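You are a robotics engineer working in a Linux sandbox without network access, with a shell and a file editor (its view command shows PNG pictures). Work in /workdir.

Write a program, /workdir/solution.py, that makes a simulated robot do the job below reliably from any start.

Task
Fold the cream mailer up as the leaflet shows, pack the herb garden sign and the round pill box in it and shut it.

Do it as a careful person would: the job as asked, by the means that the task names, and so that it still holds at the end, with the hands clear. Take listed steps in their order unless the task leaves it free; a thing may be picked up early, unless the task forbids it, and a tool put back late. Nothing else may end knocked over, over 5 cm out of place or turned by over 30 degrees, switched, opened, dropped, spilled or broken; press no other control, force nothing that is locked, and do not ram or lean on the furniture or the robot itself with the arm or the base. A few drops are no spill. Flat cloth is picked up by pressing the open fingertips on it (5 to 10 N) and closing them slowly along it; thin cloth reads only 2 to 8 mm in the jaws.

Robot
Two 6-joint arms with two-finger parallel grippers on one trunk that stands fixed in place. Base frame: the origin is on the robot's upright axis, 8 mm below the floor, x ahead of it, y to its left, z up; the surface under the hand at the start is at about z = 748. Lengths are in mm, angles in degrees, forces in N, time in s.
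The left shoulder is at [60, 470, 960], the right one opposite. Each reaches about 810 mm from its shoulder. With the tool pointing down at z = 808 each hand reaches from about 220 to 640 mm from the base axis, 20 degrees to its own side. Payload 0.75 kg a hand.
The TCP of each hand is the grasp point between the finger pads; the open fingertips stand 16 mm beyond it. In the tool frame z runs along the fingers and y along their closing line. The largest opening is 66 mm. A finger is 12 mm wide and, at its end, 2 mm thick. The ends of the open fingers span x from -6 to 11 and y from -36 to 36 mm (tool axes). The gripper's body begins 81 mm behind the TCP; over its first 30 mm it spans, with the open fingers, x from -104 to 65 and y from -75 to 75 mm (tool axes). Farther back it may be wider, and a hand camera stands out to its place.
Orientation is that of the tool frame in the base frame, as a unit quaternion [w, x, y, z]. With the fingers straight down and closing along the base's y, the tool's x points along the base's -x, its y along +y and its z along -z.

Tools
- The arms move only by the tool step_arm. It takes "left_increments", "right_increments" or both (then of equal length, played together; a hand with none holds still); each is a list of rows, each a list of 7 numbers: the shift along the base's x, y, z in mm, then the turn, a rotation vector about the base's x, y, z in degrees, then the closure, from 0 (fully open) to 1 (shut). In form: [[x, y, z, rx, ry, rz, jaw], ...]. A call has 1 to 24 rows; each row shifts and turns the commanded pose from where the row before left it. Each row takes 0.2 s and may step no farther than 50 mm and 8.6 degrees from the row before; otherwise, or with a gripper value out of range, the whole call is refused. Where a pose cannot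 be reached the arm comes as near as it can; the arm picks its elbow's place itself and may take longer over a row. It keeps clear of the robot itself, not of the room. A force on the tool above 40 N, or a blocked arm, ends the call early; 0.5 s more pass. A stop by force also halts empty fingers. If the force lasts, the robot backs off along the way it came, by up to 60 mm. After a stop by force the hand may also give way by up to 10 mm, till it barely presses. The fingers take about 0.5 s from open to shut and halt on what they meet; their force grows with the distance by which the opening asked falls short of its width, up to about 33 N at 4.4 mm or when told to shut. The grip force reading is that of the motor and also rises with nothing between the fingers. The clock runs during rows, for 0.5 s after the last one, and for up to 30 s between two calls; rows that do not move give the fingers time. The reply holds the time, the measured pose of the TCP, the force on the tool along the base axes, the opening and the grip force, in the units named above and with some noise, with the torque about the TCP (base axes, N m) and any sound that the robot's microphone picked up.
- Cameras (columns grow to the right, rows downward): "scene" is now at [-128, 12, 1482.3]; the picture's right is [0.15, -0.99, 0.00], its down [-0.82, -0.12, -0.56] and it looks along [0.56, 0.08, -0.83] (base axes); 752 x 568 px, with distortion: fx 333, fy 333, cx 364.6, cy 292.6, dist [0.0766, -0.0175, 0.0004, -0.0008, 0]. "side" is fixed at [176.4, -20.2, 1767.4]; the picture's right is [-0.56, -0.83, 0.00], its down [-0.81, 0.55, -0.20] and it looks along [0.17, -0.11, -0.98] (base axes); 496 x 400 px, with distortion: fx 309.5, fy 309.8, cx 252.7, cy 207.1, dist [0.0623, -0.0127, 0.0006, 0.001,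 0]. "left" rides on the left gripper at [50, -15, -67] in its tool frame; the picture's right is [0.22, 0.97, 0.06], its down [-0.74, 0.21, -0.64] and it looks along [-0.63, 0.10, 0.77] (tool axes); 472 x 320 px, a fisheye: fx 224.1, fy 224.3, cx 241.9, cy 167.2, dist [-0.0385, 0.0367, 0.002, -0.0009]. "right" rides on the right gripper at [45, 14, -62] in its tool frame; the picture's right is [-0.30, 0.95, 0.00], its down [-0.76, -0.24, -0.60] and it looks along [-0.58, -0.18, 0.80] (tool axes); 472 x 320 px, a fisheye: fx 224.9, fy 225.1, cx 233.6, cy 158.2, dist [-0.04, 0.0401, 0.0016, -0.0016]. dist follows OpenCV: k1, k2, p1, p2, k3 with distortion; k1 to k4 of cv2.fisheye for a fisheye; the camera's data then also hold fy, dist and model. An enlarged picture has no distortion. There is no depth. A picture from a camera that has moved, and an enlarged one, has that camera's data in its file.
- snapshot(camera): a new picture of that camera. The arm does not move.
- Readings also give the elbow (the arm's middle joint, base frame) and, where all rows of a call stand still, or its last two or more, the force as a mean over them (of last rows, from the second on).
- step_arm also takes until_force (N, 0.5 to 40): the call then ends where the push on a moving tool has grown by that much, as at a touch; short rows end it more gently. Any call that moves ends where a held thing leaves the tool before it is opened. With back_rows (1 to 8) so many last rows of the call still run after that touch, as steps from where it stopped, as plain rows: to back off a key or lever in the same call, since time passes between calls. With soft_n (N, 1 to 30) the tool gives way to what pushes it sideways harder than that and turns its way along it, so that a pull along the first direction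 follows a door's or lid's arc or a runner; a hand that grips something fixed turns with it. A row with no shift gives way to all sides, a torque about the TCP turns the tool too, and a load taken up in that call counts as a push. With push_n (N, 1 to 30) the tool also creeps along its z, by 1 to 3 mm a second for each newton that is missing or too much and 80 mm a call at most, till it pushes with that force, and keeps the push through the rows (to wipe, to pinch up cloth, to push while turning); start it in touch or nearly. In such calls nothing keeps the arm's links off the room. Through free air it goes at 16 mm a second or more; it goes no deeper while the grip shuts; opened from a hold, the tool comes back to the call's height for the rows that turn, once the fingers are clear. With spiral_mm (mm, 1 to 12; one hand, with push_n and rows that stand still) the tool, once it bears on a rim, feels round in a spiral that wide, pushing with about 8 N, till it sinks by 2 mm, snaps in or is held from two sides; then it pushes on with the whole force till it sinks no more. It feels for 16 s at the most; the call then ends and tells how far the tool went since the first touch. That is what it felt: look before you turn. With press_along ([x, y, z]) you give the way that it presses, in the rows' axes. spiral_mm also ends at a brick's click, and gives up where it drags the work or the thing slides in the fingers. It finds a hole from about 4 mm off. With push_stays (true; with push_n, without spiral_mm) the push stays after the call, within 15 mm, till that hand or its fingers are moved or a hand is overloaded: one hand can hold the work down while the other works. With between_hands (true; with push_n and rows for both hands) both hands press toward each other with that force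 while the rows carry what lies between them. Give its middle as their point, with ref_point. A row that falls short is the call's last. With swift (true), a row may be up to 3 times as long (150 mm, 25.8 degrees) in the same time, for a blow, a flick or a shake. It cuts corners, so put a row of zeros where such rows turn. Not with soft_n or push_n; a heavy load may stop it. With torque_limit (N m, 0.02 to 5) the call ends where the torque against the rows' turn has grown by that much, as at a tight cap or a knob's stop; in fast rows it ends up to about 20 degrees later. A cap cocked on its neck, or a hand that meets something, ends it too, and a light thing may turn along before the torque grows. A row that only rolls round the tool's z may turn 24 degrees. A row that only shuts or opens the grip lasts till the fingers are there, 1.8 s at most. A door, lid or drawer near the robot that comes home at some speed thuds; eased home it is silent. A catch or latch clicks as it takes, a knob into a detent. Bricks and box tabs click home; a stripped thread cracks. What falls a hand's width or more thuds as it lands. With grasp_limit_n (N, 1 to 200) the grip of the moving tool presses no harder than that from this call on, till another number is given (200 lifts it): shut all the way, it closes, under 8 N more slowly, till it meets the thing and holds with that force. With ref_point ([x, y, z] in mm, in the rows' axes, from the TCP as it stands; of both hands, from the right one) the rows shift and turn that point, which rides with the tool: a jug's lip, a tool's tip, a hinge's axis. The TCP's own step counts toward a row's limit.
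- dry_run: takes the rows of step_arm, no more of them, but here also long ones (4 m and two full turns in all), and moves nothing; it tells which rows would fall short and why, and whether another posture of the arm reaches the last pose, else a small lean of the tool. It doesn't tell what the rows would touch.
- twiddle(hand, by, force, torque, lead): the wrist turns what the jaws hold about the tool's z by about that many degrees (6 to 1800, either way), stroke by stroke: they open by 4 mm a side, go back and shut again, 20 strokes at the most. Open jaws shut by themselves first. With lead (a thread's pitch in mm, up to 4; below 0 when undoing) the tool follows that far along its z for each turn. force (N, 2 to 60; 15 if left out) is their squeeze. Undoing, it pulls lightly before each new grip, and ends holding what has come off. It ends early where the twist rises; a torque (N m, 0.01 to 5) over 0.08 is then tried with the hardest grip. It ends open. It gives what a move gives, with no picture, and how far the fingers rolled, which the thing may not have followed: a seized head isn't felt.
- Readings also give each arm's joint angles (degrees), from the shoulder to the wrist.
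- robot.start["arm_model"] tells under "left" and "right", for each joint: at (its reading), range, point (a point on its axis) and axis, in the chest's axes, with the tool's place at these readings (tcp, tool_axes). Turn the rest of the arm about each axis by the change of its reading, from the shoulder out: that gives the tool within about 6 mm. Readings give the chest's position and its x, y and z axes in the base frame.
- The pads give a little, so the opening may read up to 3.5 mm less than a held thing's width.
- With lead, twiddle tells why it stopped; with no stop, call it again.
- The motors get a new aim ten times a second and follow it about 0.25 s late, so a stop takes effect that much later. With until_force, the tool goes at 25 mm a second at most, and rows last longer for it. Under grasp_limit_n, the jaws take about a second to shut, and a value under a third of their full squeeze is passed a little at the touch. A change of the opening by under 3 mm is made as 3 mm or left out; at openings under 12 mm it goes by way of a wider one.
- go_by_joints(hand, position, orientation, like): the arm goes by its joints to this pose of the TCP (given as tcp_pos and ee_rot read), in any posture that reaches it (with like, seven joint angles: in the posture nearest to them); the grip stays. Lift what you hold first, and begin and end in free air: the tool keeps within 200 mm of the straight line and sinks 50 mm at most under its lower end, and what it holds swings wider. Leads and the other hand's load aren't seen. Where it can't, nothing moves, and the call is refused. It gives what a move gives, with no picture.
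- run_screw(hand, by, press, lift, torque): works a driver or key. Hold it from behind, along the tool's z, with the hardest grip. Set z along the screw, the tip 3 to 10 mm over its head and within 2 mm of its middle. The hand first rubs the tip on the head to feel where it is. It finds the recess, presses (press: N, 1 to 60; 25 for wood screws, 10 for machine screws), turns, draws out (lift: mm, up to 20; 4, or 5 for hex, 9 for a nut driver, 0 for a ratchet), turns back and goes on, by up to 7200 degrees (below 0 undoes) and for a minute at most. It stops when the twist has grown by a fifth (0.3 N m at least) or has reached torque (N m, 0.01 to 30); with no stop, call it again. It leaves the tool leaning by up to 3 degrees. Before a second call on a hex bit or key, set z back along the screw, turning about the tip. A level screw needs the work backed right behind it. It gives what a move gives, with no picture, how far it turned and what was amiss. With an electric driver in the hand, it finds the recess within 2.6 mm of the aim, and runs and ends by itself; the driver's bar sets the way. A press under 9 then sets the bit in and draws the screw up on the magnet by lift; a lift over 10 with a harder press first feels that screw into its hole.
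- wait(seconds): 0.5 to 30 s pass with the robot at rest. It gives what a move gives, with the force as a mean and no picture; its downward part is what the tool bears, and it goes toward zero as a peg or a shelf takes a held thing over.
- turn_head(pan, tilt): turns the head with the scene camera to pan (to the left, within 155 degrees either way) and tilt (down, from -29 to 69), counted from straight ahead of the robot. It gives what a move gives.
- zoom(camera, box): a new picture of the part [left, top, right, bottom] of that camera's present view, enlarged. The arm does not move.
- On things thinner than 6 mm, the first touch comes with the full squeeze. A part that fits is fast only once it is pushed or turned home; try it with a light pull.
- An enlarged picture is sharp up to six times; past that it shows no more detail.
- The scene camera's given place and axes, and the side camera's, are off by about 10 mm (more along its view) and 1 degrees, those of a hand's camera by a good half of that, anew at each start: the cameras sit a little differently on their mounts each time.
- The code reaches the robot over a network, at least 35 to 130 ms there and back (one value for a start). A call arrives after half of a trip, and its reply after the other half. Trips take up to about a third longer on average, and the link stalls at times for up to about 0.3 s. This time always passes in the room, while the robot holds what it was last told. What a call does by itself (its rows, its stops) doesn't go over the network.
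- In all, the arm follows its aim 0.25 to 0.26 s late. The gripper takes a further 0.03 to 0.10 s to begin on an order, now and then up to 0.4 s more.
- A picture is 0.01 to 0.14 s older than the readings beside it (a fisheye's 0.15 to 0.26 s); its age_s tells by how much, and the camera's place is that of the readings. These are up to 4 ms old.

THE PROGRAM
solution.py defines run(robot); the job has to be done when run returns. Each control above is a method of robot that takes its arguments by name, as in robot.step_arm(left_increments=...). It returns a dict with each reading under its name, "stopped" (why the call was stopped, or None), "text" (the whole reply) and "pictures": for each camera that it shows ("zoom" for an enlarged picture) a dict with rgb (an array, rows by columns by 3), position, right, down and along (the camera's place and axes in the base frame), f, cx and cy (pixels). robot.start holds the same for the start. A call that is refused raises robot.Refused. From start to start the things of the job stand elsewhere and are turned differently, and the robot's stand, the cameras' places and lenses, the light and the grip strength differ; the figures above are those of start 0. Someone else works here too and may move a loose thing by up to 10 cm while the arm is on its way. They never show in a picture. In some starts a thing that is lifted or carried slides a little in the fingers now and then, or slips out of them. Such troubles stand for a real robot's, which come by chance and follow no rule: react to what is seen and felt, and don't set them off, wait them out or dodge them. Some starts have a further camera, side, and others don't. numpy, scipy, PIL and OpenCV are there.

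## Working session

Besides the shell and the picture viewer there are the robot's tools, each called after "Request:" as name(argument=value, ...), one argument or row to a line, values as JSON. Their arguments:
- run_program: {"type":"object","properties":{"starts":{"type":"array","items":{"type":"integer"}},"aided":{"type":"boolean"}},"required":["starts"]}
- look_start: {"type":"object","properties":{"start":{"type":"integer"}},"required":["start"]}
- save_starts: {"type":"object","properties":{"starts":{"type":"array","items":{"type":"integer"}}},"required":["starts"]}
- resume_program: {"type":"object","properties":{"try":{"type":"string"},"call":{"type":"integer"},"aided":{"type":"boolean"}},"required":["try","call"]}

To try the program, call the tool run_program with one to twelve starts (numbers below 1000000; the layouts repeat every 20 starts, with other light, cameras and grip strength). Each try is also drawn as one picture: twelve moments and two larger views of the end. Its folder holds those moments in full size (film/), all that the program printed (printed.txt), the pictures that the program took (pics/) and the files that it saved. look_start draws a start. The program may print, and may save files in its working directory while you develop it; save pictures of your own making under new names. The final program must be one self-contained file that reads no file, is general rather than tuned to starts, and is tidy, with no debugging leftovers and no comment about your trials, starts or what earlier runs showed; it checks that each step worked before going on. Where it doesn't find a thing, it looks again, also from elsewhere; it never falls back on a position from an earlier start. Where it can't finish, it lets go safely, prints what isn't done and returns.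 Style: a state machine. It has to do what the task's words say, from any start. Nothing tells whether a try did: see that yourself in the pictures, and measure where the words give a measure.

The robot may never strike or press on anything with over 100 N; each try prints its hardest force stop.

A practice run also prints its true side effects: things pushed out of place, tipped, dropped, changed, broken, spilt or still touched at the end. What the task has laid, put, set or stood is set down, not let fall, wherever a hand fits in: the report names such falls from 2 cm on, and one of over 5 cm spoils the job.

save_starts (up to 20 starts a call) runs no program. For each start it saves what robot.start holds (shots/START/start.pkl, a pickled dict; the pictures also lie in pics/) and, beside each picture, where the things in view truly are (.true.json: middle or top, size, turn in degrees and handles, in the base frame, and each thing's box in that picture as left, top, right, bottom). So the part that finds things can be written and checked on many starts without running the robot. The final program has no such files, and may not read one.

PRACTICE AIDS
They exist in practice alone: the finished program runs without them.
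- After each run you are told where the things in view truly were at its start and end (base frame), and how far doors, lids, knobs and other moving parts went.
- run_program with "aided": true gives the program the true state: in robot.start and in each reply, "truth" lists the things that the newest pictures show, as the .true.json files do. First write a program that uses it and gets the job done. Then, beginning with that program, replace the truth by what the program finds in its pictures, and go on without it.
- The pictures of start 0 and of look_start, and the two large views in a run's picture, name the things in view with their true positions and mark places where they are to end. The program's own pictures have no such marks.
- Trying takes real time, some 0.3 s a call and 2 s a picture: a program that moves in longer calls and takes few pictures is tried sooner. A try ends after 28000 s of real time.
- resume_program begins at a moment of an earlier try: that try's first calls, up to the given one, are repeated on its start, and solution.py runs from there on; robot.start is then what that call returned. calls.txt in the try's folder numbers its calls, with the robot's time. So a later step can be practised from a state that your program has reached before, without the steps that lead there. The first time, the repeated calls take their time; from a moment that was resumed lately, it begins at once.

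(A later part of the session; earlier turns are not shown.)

View /workdir/tmp/m.png

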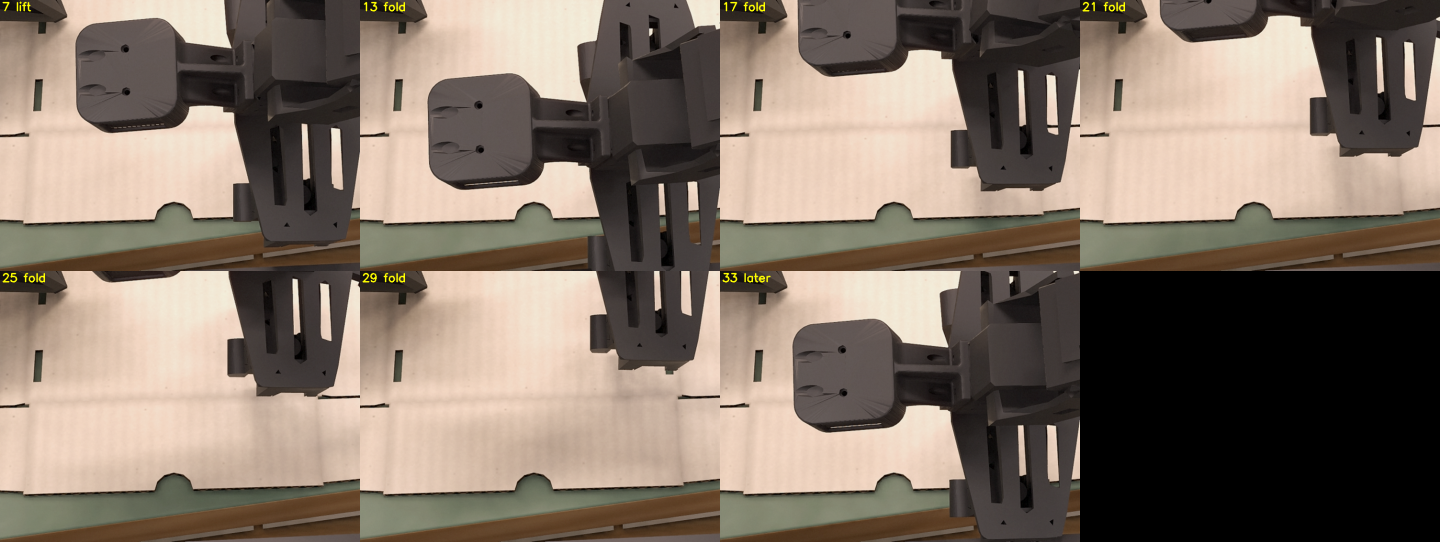

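```bash
cd /workdir && ls -la . src exp tools runs && cat src/core.py src/model.py
```

```text
.:
total 72
drwxr-xr-x 11 agent agent  4096 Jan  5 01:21 .
drwxr-xr-x 22 root  root   4096 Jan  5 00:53 ..
drwxr-xr-x  2 agent agent  4096 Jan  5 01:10 __pycache__
drwxr-xr-x  2 agent agent  4096 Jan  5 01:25 exp
drwxr-xr-x  2 agent agent  4096 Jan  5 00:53 pics
drwxr-xr-x 12 agent agent  4096 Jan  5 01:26 runs
drwxr-xr-x 22 agent agent  4096 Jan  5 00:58 shots
-rw-r--r--  1 agent agent 20625 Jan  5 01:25 solution.py
drwxr-xr-x  2 agent agent  4096 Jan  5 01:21 src
drwxr-xr-x  3 agent agent  4096 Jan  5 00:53 start0
drwxr-xr-x  2 agent agent  4096 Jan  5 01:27 tmp
drwxr-xr-x  2 agent agent  4096 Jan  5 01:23 tools

exp:
total 36
drwxr-xr-x  2 agent agent 4096 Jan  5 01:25 .
drwxr-xr-x 11 agent agent 4096 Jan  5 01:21 ..
-rw-r--r--  1 agent agent  722 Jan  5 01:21 common.py
-rw-r--r--  1 agent agent  806 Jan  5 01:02 e1.py
-rw-r--r--  1 agent agent 1210 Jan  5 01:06 e2.py
-rw-r--r--  1 agent agent  772 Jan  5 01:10 e3.py
-rw-r--r--  1 agent agent 1045 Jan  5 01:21 e4.py
-rw-r--r--  1 agent agent  947 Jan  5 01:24 e5.py
-rw-r--r--  1 agent agent 1504 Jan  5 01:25 e6.py

runs:
total 48
drwxr-xr-x 12 agent agent 4096 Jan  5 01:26 .
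drwxr-xr-x 11 agent agent 4096 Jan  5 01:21 ..
drwxr-xr-x  4 agent agent 4096 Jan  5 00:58 002_start0
drwxr-xr-x  4 agent agent 4096 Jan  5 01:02 003_start0
drwxr-xr-x  4 agent agent 4096 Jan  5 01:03 004_start6
drwxr-xr-x  4 agent agent 4096 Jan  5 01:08 005_start16
drwxr-xr-x  4 agent agent 4096 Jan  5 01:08 005_start3
drwxr-xr-x  4 agent agent 4096 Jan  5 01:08 005_start6
drwxr-xr-x  4 agent agent 4096 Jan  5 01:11 006_start6
drwxr-xr-x  4 agent agent 4096 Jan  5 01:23 007_start6
drwxr-xr-x  4 agent agent 4096 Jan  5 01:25 008_start6
drwxr-xr-x  4 agent agent 4096 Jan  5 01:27 009_start6

src:
total 36
drwxr-xr-x  2 agent agent 4096 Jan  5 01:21 .
drwxr-xr-x 11 agent agent 4096 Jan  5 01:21 ..
-rw-r--r--  1 agent agent 4403 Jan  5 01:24 arm.py
-rw-r--r--  1 agent agent 4187 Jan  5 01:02 core.py
-rw-r--r--  1 agent agent 5760 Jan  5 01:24 dev.py
-rw-r--r--  1 agent agent 4037 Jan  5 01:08 model.py

tools:
total 32
drwxr-xr-x  2 agent agent 4096 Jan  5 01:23 .
drwxr-xr-x 11 agent agent 4096 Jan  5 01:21 ..
-rw-r--r--  1 agent agent  302 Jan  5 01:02 lg.py
-rw-r--r--  1 agent agent  544 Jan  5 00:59 lst.py
-rw-r--r--  1 agent agent  678 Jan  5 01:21 mk.py
-rw-r--r--  1 agent agent  766 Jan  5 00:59 mont.py
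-rw-r--r--  1 agent agent  238 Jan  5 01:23 pre.py
-rw-r--r--  1 agent agent  673 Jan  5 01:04 show.py
import numpy as np
import cv2
from scipy.spatial.transform import Rotation
from scipy.optimize import least_squares
from scipy import ndimage

HANDS = ("left", "right")
SIDE = {"left": 1, "right": -1}
UPPER_ARM, FOREARM, WRIST_TO_TCP, UPPER_BEND = 305.9, 300.0, 199.8, 11.3
EX, EY, EZ = np.eye(3)


def vec(*a):
    return np.array(a, float)


def unit(v):
    v = np.asarray(v, float)
    return v / np.linalg.norm(v)


def turn(axis, degrees):
    return Rotation.from_rotvec(unit(axis) * np.radians(degrees)).as_matrix()


def rotvec(R):
    return np.degrees(Rotation.from_matrix(R).as_rotvec())


def from_rotvec(v):
    return Rotation.from_rotvec(np.radians(v)).as_matrix()


def from_quat(q):
    return Rotation.from_quat([q[1], q[2], q[3], q[0]]).as_matrix()


def sind(a):
    return np.sin(np.radians(a))


def cosd(a):
    return np.cos(np.radians(a))


def atan2d(y, x):
    return np.degrees(np.arctan2(y, x))


def tool_axes(z, y):
    """Tool orientation with the fingers along z, closing as nearly along y as can be."""
    z = unit(z)
    y = unit(np.asarray(y, float) - z * np.dot(y, z))
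    return np.column_stack([np.cross(y, z), y, z])


def arm_joints(hand, p, R):
    """Joint angles (waist, shoulder, elbow, forearm roll, wrist pitch, wrist roll) and the wrist's reach."""
    w = p - R[:, 2] * WRIST_TO_TCP - vec(60, 470 * SIDE[hand], 960)
    reach = np.linalg.norm(w)
    d = min(reach, UPPER_ARM + FOREARM - 1e-6)
    waist = atan2d(w[1], w[0])
    inner = np.degrees(np.arccos((UPPER_ARM**2 + d**2 - FOREARM**2) / (2 * UPPER_ARM * d)))
    bend = np.degrees(np.arccos((d**2 - UPPER_ARM**2 - FOREARM**2) / (2 * UPPER_ARM * FOREARM)))
    upper = atan2d(np.hypot(w[0], w[1]), w[2]) - inner
    M = (turn(EZ, waist) @ turn(EY, upper + bend)).T @ R
    pitch = np.degrees(np.arccos(np.clip(M[2, 2], -1, 1)))
    q = vec(waist, upper - UPPER_BEND, bend + UPPER_BEND, atan2d(M[1, 2], M[0, 2]), pitch, atan2d(M[2, 1], -M[2, 0]))
    return q, reach


class Camera:
    """One picture with its lens and its place."""

    def __init__(self, pic):
        self.rgb = np.asarray(pic["rgb"])
        self.p = np.array(pic["position"], float)
        u, _, vt = np.linalg.svd(np.column_stack([pic["right"], pic["down"], pic["along"]]))
        self.R = u @ vt
        self.f = vec(pic["f"], pic.get("fy", pic["f"]))
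        self.c = vec(pic["cx"], pic["cy"])
        self.dist = None if pic.get("dist") is None else np.array(pic["dist"], float)
        self.fisheye = pic.get("model") == "fisheye"

    def lens(self, q):
        """Pixels of points given in the camera's own axes."""
        q = np.atleast_2d(q)
        if self.fisheye:
            r = np.hypot(q[:, 0], q[:, 1]) + 1e-9
            t = np.arctan2(r, q[:, 2])
            t2 = np.minimum(t * t, 2.0)
            k = self.dist
            xy = q[:, :2] * (t * (1 + t2 * (k[0] + t2 * (k[1] + t2 * (k[2] + t2 * k[3])))) / r)[:, None]
        else:
            xy = q[:, :2] / np.maximum(q[:, 2:], 1e-3)
            if self.dist is not None:
                k1, k2, p1, p2, k3 = self.dist
                x, y = xy.T
                r2 = np.minimum(x * x + y * y, 3.0)
                g = 1 + r2 * (k1 + r2 * (k2 + r2 * k3))
                xy = np.column_stack([x * g + 2 * p1 * x * y + p2 * (r2 + 2 * x * x),
                                      y * g + p1 * (r2 + 2 * y * y) + 2 * p2 * x * y])
        return xy * self.f + self.c

    def project(self, points):
        return self.lens((np.atleast_2d(points) - self.p) @ self.R)

    def own_rays(self, pixels):
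        px = np.asarray(pixels, float).reshape(-1, 1, 2)
        K = np.array([[self.f[0], 0, self.c[0]], [0, self.f[1], self.c[1]], [0, 0, 1]])
        if self.fisheye:
            xy = cv2.fisheye.undistortPoints(px, K, self.dist)
        else:
            xy = cv2.undistortPoints(px, K, self.dist)
        d = np.column_stack([xy.reshape(-1, 2), np.ones(len(px))])
        return d / np.linalg.norm(d, axis=1, keepdims=True)

    def rays(self, pixels):
        return self.own_rays(pixels) @ self.R.T

    def on_level(self, pixels, z):
        d = self.rays(pixels)
        return self.p + d * ((z - self.p[2]) / d[:, 2])[:, None]


# ----------------------------------------------------------------------------
# The mailer's die-cut. Its own frame: origin on the table under the middle of
# the floor, x toward the lid, y to the left, z up.
# ----------------------------------------------------------------------------

CARD = 2.8
MID = CARD / 2


def mailer_panels():
    """name: (parent, a point of the crease, the crease's axis, outline when flat)."""
    def both(half):
        return half + [(x, -y) for x, y in reversed(half)]

    notch = [(-115 + 11.3 * cosd(a), 11.3 * sind(a)) for a in (90, 60, 30, 10)]
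    panels = {
        "floor": (None, (0, 0), EX, both([(-54, 88.2), (54, 88.2)])),
        "front": ("floor", (-54, 0), EY, both([(-54, 85), (-115, 85)] + notch)),
        "back": ("floor", (54, 0), -EY, both([(54, 85), (115, 85)])),
        "lid": ("back", (115, 0), -EY, both([(115, 77.2), (220, 77.2)])),
        "tuck": ("lid", (220, 0), -EY, both([(220, 71.8), (254, 71.8), (261, 70.3), (267.6, 65.8), (271.7, 59.5), (273, 52)])),
    }
    ear = [(57.5, 85), (57.5, 130), (61.5, 134), (97, 134), (111.2, 109.3), (112.7, 85)]
    wing = [(118, 77.2), (119.5, 85.5), (122.5, 92.5), (129, 102.3), (138.5, 111.6), (151.2, 121), (162.2, 128.1),
            (194.8, 128.1), (213.2, 77.2)]
    for hand, s in SIDE.items():
        for name, parent, y0, outline in (
                ("front ear", "front", 85, [(-x, y) for x, y in ear]),
                ("back ear", "back", 85, ear),
                ("wing", "lid", 77.2, wing),
                ("outer", "floor", 88.2, [(-54, 88.2), (-55.5, 94), (-55.5, 149.2), (55.5, 149.2), (55.5, 94), (54, 88.2)]),
                ("top", hand + " outer", 149.2, [(-51.3, 149.2), (-51.2, 156), (51.2, 156), (51.3, 149.2)]),
                ("inner", hand + " top", 156, [(-51.2, 156), (-48.3, 213.7), (48.3, 213.7), (51.2, 156)])):
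            panels[hand + " " + name] = (parent, (0, s * y0), s * EX, [(x, s * y) for x, y in outline])
    return {name: (parent, vec(*point, MID), axis, np.array(outline, float))
            for name, (parent, point, axis, outline) in panels.items()}


PANELS = mailer_panels()
SLOTS = [np.array([(a * 17.2, b * 79), (a * 40, b * 79), (a * 40, b * 83.7), (a * 17.2, b * 83.7)])
         for a in (1, -1) for b in (1, -1)]


def folded(angles):
    """For each panel the (R, t) that takes its flat points to where they lie at these crease angles."""
    placed = {}
    for name, (parent, point, axis, _) in PANELS.items():
        R0, t0 = placed.get(parent, (np.eye(3), np.zeros(3)))
        R = turn(axis, angles.get(name, 0.0))
        placed[name] = (R0 @ R, R0 @ (point - R @ point) + t0)
    return placed


def edge_samples(outline, step):
    """Points along a closed outline, each with its outward normal."""
    points, normals = [], []
    area = np.sum(outline[:, 0] * np.roll(outline[:, 1], -1) - outline[:, 1] * np.roll(outline[:, 0], -1))
    for a, b in zip(outline, np.roll(outline, -1, 0)):
        n = max(1, int(round(np.linalg.norm(b - a) / step)))
        d = unit(b - a) * np.sign(area)
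        for i in range(n):
            points.append(a + (b - a) * (i + 0.5) / n)
            normals.append((d[1], -d[0]))
    return np.array(points), np.array(normals)


def inside(outline, point, margin=0.0):
    return cv2.pointPolygonTest(outline.astype(np.float32), (float(point[0]), float(point[1])), True) > -margin


def blank_rim():
    """The flat blank's rim and its slots: points on the top face and their outward normals."""
    rim = []
    for name, (_, _, _, outline) in PANELS.items():
        for p, n in zip(*edge_samples(outline, 4.0)):
            at_tab = abs(p[1]) > 212 and 15 < abs(p[0]) < 41
            if not at_tab and not any(inside(o[3], p + n * d) for o in PANELS.values() for d in (1, 4, 7)):
                rim.append((*p, CARD, *n, 0))
    for slot in SLOTS:
        rim += [(*p, CARD, *-n, 0) for p, n in zip(*edge_samples(slot, 4.0))]
    rim = np.array(rim)
    return rim[:, :3], rim[:, 3:]


RIM, RIM_NORMAL = blank_rim()
```

```bash
cd /workdir && cat src/arm.py src/dev.py exp/common.py exp/e5.py exp/e6.py tools/mk.py tools/show.py tools/pre.py
```

```text
# ----------------------------------------------------------------------------
# The arms: where the hand truly is, and what to command to get it somewhere.
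# ----------------------------------------------------------------------------

DOWN = tool_axes(-EZ, EY)
JOINT_PLAY = vec(0.22, 0.0, 0.46, 0.14, 0.11, 0.28)
JOINT_PLAY_PER_NM = vec(0, 0.095, 0, 0, 0, 0)
JOINT_SAG_PER_NM = vec(0, 0.17, 0.17, 0.3, 0.2, 0)
JOINT_STIFFNESS = vec(1.25, 4.8, 3.9, 0.9, 1.7, 0.4)
JOINT_FLEX_PER_NM = vec(0, 0, 0.3, 1.5, 0, 0)


def arm_statics(hand, p, R):
    """Joint angles, the Jacobian (mm and degrees per degree) and each joint's load from gravity (N m)."""
    q, _ = arm_joints(hand, p, R)
    shoulder = vec(60, 470 * SIDE[hand], 960)
    waist = turn(EZ, q[0])
    across = waist @ EY
    elbow = shoulder + waist @ turn(EY, q[1] + UPPER_BEND) @ EZ * UPPER_ARM
    forearm = waist @ turn(EY, q[1] + q[2])
    wrist = p - R[:, 2] * WRIST_TO_TCP
    axes = np.array([EZ, across, across, forearm[:, 2], forearm @ turn(EZ, q[3]) @ EY, R[:, 2]])
    points = np.array([shoulder, shoulder, elbow, wrist, wrist, wrist])
    load = np.zeros(6)
    for centre, mass, joints in (((shoulder + elbow) / 2, 0.9, 2), ((elbow + wrist) / 2, 0.75, 3),
                                 (p - R @ vec(12, 0, 105), 0.75, 6)):
        load[:joints] += (np.cross(centre - points, -EZ * 0.00981 * mass) * axes).sum(1)[:joints]
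    return q, np.vstack([np.radians(np.cross(axes, p - points).T), axes.T]), load


class Arm:
    def __init__(self, hand, reading):
        self.hand = hand
        self.offsets = np.zeros(6)
        self.flex = JOINT_FLEX_PER_NM.copy()
        self.shift = np.zeros(3)
        self.mount = np.zeros(6)
        self.lead = np.zeros(6)
        self.bias = np.zeros(6)
        self.jaw = 0.0
        self.push = np.zeros(3)
        self.take(reading)
        self.restart()
        self.command = (self.command[0], DOWN if np.linalg.norm(rotvec(self.read[1] @ DOWN.T)) < 3 else self.command[1])

    def take(self, reading):
        self.read = (np.array(reading[self.hand + "_tcp_pos"], float), from_quat(reading[self.hand + "_ee_rot"]))
        self.force = np.array(reading[self.hand + "_contact_force"], float)
        self.width = float(reading[self.hand + "_grip_width"])

    def restart(self):
        """Go on from where the hand is, as after a stop."""
        self.aim = self.pose
        self.joints = arm_joints(self.hand, *self.read)[0]
        self.lead = np.zeros(6)
        self.command = self.command_for(*self.aim)

    def to_true(self, p, R):
        _, J, load = arm_statics(self.hand, p, R)
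        e = J @ (self.offsets + self.flex * load)
        return p + e[:3] + self.shift, from_rotvec(e[3:]) @ R

    def to_read(self, p, R):
        pr, Rr = p, R
        for _ in range(2):
            pt, Rt = self.to_true(pr, Rr)
            pr, Rr = pr + p - pt, R @ Rt.T @ Rr
        return pr, Rr

    @property
    def pose(self):
        return self.to_true(*self.read)

    def command_for(self, p, R):
        """The command that brings the hand to a true pose: it leads each joint by its friction and its sag."""
        p, R = self.to_read(p, R)
        q, J, load = arm_statics(self.hand, p, R)
        self.lead = np.clip(self.lead + ((q - self.joints + 180) % 360 - 180) / 0.06, -1, 1)
        self.joints = q
        torque = np.degrees(J[:3].T @ self.push) / 1000
        e = J @ (self.lead * (JOINT_PLAY + JOINT_PLAY_PER_NM * abs(load)) - JOINT_SAG_PER_NM * load
                 + torque / JOINT_STIFFNESS)
        return p + e[:3] - self.bias[:3], from_rotvec(e[3:]) @ R @ from_rotvec(-self.bias[3:])

    def row_to(self, p, R, jaw, push):
        self.push = push
        pc, Rc = self.command_for(p, R)
        shift, spin = pc - self.command[0], rotvec(Rc @ self.command[1].T)
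        shift *= min(1, 49.5 / max(np.linalg.norm(shift), 1e-9))
        spin *= min(1, 8.5 / max(np.linalg.norm(spin), 1e-9))
        self.command = (self.command[0] + shift, from_rotvec(spin) @ self.command[1])
        self.aim, self.jaw = (p, R), jaw
        return [float(x) for x in (*shift, *spin, jaw)]

    def miss(self):
        p, R = self.pose
        return np.r_[p - self.aim[0], rotvec(self.aim[1].T @ R)]

    def learn(self, gain=0.7):
        """After a move through free air: take up what the model of the joints leaves over."""
        self.bias += gain * self.miss()

import pickle, time, json, builtins
np.set_printoptions(precision=1, suppress=True, linewidth=200)
TIP = vec(3.5, 0, 16)
def print(*a, **k):
    with open("out.txt", "a") as f: builtins.print(*a, file=f, **k)

class Rig:
    def __init__(self, robot, state=None):
        self.robot = robot
        self.last = robot.start
        self.T = {}
        self.cams = {}
        if state is None:
            self.n = 0
            self.arms = {h: Arm(h, robot.start) for h in HANDS}
            self.cams = {k: Camera(v) for k, v in robot.start["pictures"].items()}
            self.V = {}
        else:
            self.n = state['n']; self.V = state['V']; self.T = state['T']; self.last = state['reading']
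            self.arms = {h: Arm(h, self.last) for h in HANDS}
            for h in HANDS: self.arms[h].__dict__.update(state[h])
            self.cams = {'scene': Camera(dict(state['scene'], rgb=np.zeros(state['scene']['rgb'], np.uint8)))}
        self.scene = state['scene'] if state else dict(robot.start['pictures']['scene'], rgb=robot.start['pictures']['scene']['rgb'].shape)
        self.take_truth(robot.start)
    def take_truth(self, r):
        self.fresh = []
        for t in r.get("truth") or []:
            n = t["name"].replace("cream mailer ", "")
            self.T[n] = t; self.fresh.append(n)
    def call(self, name, tag="", log=True, **kw):
        r = getattr(self.robot, name)(**kw)
        self.n += 1
        if "left_tcp_pos" in r:
            self.last = r
            for a in self.arms.values(): a.take(r)
        self.take_truth(r)
        if log: self.log(r, name, tag, kw)
        return r
    def log(self, r, name, tag, kw):
        rec = dict(r)
        rec["call"] = name; rec["args"] = kw; rec["tag"] = tag; rec["n"] = self.n
        rec["reading"] = {k: v for k, v in self.last.items() if k.startswith(("left", "right"))}
        rec["state"] = dict(n=self.n, V=self.V, T=self.T, reading=rec['reading'], scene=self.scene, **{h: self.arms[h].__dict__ for h in HANDS})
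        with open("log.pkl", "ab") as f: pickle.dump(rec, f)
    def frame(self):
        m = self.T['cream mailer']
        self.V['C'] = vec(*m['centre'][:2], self.V['C'][2]); self.V['M'] = turn(EZ, m['yaw'] + 90)
    def W(self, tip, R, jaw=None, at=TIP, F=(0,0,0)):
        """mailer-frame pose of a tool point -> waypoint"""
        R = self.V['M'] @ R
        return self.V['C'] + self.V['M'] @ np.asarray(tip, float) - R @ at, R, jaw, self.V['M'] @ np.asarray(F, float)
    def tip(self, h, at=TIP):
        p, R = self.arms[h].pose
        return (p + R @ at - self.V['C']) @ self.V['M']
    def rows(self, h, path, speed, spin):
        out = []
        p0, R0 = self.arms[h].aim; j0 = self.arms[h].jaw; f0 = self.arms[h].push
        for p, R, j, f in path:
            p = p0 if p is None else np.asarray(p, float); R = R0 if R is None else R; j = j0 if j is None else j
            rv = rotvec(R @ R0.T)
            n = int(max(1, np.ceil(np.linalg.norm(f - f0) / 3), np.ceil(np.linalg.norm(p - p0) / speed - 1e-6), np.ceil(np.linalg.norm(rv) / spin - 1e-6)))
            for i in range(1, n + 1):
                out.append((p0 + (p - p0) * i / n, from_rotvec(rv * i / n) @ R0, j, f0 + (f - f0) * i / n))
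            p0, R0, j0, f0 = p, R, j, f
        return out
    def move(self, left=None, right=None, speed=25, spin=7, tag="", free=(), at=TIP, **kw):
        P = {h: self.rows(h, path, speed, spin) for h, path in (("left", left), ("right", right)) if path}
        N = max(map(len, P.values()))
        for h in P:
            P[h] += [P[h][-1]] * (N - len(P[h]))
        for a in range(0, N, 24):
            args = {h + "_increments": [self.arms[h].row_to(*w) for w in P[h][a:a + 24]] for h in P}
            r = self.call("step_arm", tag, False, **args, **kw)
            extra = [l for l in r["text"].split("\n") if not l.startswith(("t:", "left_", "right_", "chest", "head")) and "joints allow" not in l]
            if extra or r["stopped"]:
                print("   !!", self.n, tag, r["stopped"], extra)
            stop = r["stopped"] or "out of reach" in r["text"]
            if stop or a + 24 >= N:
                for h in P:
                    A = self.arms[h]
                    print(self.n, tag, h[0], "tip", self.tip(h, at), "miss", A.miss(), "F", A.force, "w", A.width)
                    if stop: A.restart()
                    elif free is True or h in free: A.learn()
            self.log(r, "step_arm", tag, dict(args, **kw))
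            if stop: break
        return r
    def snap(self, cam, tag=""):
        r = self.call("snapshot", tag, camera=cam)
        self.cams[cam] = Camera(r["pictures"][cam])
        return self.cams[cam]
    def zoom(self, point, half, tag=""):
        point = self.V['C'] + self.V['M'] @ np.asarray(point, float)
        c = self.cams['scene']
        u, v = c.project(point)[0]
        H, W = c.rgb.shape[:2]
        s = half * c.f[0] / ((np.asarray(point) - c.p) @ c.R[:, 2])
        a = s * W / H
        u = np.clip(u, a, W - a); v = np.clip(v, s, H - s)
        r = self.call("zoom", tag, camera='scene', box=[float(x) for x in (u - a, v - s, u + a, v + s)])
        self.angles(tag)
        return Camera(r["pictures"]["zoom"])
    def angles(self, tag=""):
        ab = lambda n: n.replace('left ','L').replace('right ','R').replace(' wall','').replace('wall ','').replace('lid wing','wing').replace('front ear','fear').replace('back ear','bear').replace(' flap','')
        m = self.T.get("cream mailer", {})
        print("   ==", self.n, tag, "M", m.get("centre"), m.get("yaw"), m.get("tilt"), "" if "cream mailer" in self.fresh else "(old)", " ".join("%s=%.0f" % (ab(n), self.T[n]["now"]) for n in sorted(set(self.fresh)) if abs(self.T[n].get("now",0))>0.4))

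CAL6={'left':[-5.06,4.11,1.83,-0.42,-0.57,0.11,1.24,-0.19,0.33,-3.3,-0.71,0.9,1.99,-0.49,3.,0.,0.,0.19,1.23,-0.05,-0.25],
'right':[8.88,2.9,-9.71,-0.82,-0.58,0.3,0.96,0.24,-0.71,-2.09,-1.94,2.07,-1.41,6.88,-2.39,0.,-0.19,0.71,1.36,0.26,0.18]}
def setup(robot):
    g=Rig(robot,STATE)
    if STATE is None:
        for h in HANDS:
            x=np.array(CAL6[h]); a=g.arms[h]; a.mount,a.offsets,a.shift,a.flex=x[:6],x[6:12],x[12:15],x[15:21]; a.aim=a.pose
        g.V['C']=vec(364.1,23.9,745.3); g.V['M']=turn(EZ,-0.87)
    return g
def ori(az,tilt,yaw):
    """fingers lean by tilt so that they point toward azimuth az; yaw = turn about vertical before leaning."""
    return turn(turn(EZ,az)@EY,-tilt)@turn(EZ,yaw)@DOWN

def run(robot):
    g=setup(robot); W=g.W
    RL=ori(-90,20,-90); lo=TIP+vec(0,-33,0)
    RR=ori(90,15,0)
    g.move(left=[W([0,20,150],RL,1)],right=[W([0,-225,150],RR,0,lo)],tag='go')
    g.move(left=[W([0,20,20],RL,1)],right=[W([0,-225,20],RR,0,lo)],free=True,tag='go',speed=15)
    g.move(left=[W([0,20,5],RL,1),W([0,20,5],RL,1,F=(0,0,-16))],tag='press',speed=4)
    for t,F in ((15,4),(15,7),(30,6)):
        RR=ori(90,t,0)
        g.zoom([0,-150,10],100,'before'); g.frame()
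        g.move(right=[W([0,-225,20],RR,0,lo),W([0,-222,1],RR,0,lo)],tag='down',speed=5,at=lo)
        g.move(right=[W([0,-214,1],RR,0,lo),W([0,-214,1],RR,0,lo,F=(0,F,0))],tag='push',speed=3,at=lo)
        g.zoom([0,-200,10],50,'push')
        g.move(right=[W([0,-211,22],RR,0,lo,F=(0,F*0.7,1))],tag='lift',speed=8,at=lo)
        g.zoom([0,-170,10],80,'lift')
        g.move(right=[W([0,-240,22],RR,0,lo)],tag='away',speed=10,at=lo)
    g.zoom([0,-170,10],80,'away')

def run(robot):
    g=setup(robot); W=g.W
    RL=ori(-90,35,-90); lo=TIP+vec(0,33,0)
    RR=turn(EY,-20)@turn(EX,15)@turn(EZ,90)@DOWN
    g.move(left=[W([25,70,150],RL,1)],right=[W([-125,-45,150],RR,0,lo)],tag='go')
    g.move(left=[W([25,70,20],RL,1)],right=[W([-125,-45,20],RR,0,lo)],free=True,tag='go',speed=15)
    g.move(left=[W([25,70,5],RL,1),W([25,70,5],RL,1,F=(0,0,-16))],tag='press',speed=4)
    g.move(right=[W([-123,-45,2],RR,0,lo)],tag='down',speed=5,at=lo)
    g.move(right=[W([-115,-45,2],RR,0,lo),W([-115,-45,2],RR,0,lo,F=(4,0,0))],tag='push',speed=3,at=lo)
    arc=lambda a,r=61:vec(-54-r*cosd(a),-45,2+r*sind(a))
    g.move(right=[W(arc(a),RR,0,lo,F=(3.5*cosd(a)+sind(a),0,cosd(a)-3*sind(a))) for a in (8,16,24,32)],tag='lift',speed=10,at=lo)
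    g.zoom([-60,0,20],80,'lift')
    g.move(right=[W(arc(32)+[-25,0,0],RR,0,lo)],tag='away',speed=6,at=lo)
    g.zoom([-60,0,20],80,'away')
    g.move(right=[W([-125,-45,2],RR,0,lo),W([-115,-45,2],RR,0,lo),W([-115,-45,2],RR,0,lo,F=(4,0,0))],tag='push',speed=4,at=lo)
    g.move(right=[W(arc(a),RR,0,lo,F=(3.5*cosd(a)+sind(a),0,cosd(a)-3*sind(a))) for a in (8,16,24,32)],tag='lift',speed=10,at=lo)
    for x,z in ((-90,34),(-75,34),(-55,34),(-35,34),(-15,25)):
        g.move(right=[W([x,-45,z],RR,0,lo)],tag='fold',speed=6,at=lo)
        g.zoom([-60,0,20],80,'fold')
        g.move(right=[W([-115,-45,z],RR,0,lo)],tag='away',speed=10,at=lo)
        g.zoom([-60,0,20],80,'away')
    g.call('wait',seconds=20)
    g.zoom([-60,0,20],80,'later')
# mk.py exp/file.py [run call]  -> solution.py (with STATE of that call embedded, for resume)
import sys,pickle,base64,zlib
sys.path.insert(0,'/workdir/tools'); from lg import load
s=''.join(open('/workdir/src/'+f).read() for f in('core.py','model.py','arm.py','dev.py'))
if len(sys.argv)>2:
    st=[r for r in load(sys.argv[2]) if r['n']==int(sys.argv[3])][0]['state']
    s+='\nimport base64,zlib\nSTATE=pickle.loads(zlib.decompress(base64.b64decode(%r)))\n'%base64.b64encode(zlib.compress(pickle.dumps(st)))
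else: s+='\nSTATE=None\n'
s+=open('/workdir/exp/common.py').read()+open(sys.argv[1]).read()
compile(s,'solution.py','exec'); open('/workdir/solution.py','w').write(s)
# show.py run cols width [n ...]  -> tmp/m.png
import sys,cv2,numpy as np,os
sys.path.insert(0,'/workdir/tools')
from lg import load; from mont import mont
if os.path.exists('/workdir/tmp/m.png'): os.remove('/workdir/tmp/m.png')
L=load(sys.argv[1]); sel=sys.argv[4:]
ims=[]
for r in L:
    if r.get('pictures') and (not sel or str(r['n']) in sel or r['tag'] in sel):
        for k,p in r['pictures'].items():
            im=np.ascontiguousarray(p['rgb'][:,:,::-1]); im=(255*(im/255.)**0.75).astype(np.uint8); cv2.putText(im,f"{r['n']} {r['tag']}",(4,22),0,0.8,(0,255,255),2); ims.append(im)
print(len(ims)); mont(ims,'/workdir/tmp/m.png',int(sys.argv[2]),int(sys.argv[3]))
import sys; sys.path[:0]=['/workdir/tools']
for _f in('core','model','arm'): exec(open(f'/workdir/src/{_f}.py').read())
from lg import load; from mont import mont
import pickle
np.set_printoptions(precision=2,suppress=True,linewidth=200)
```

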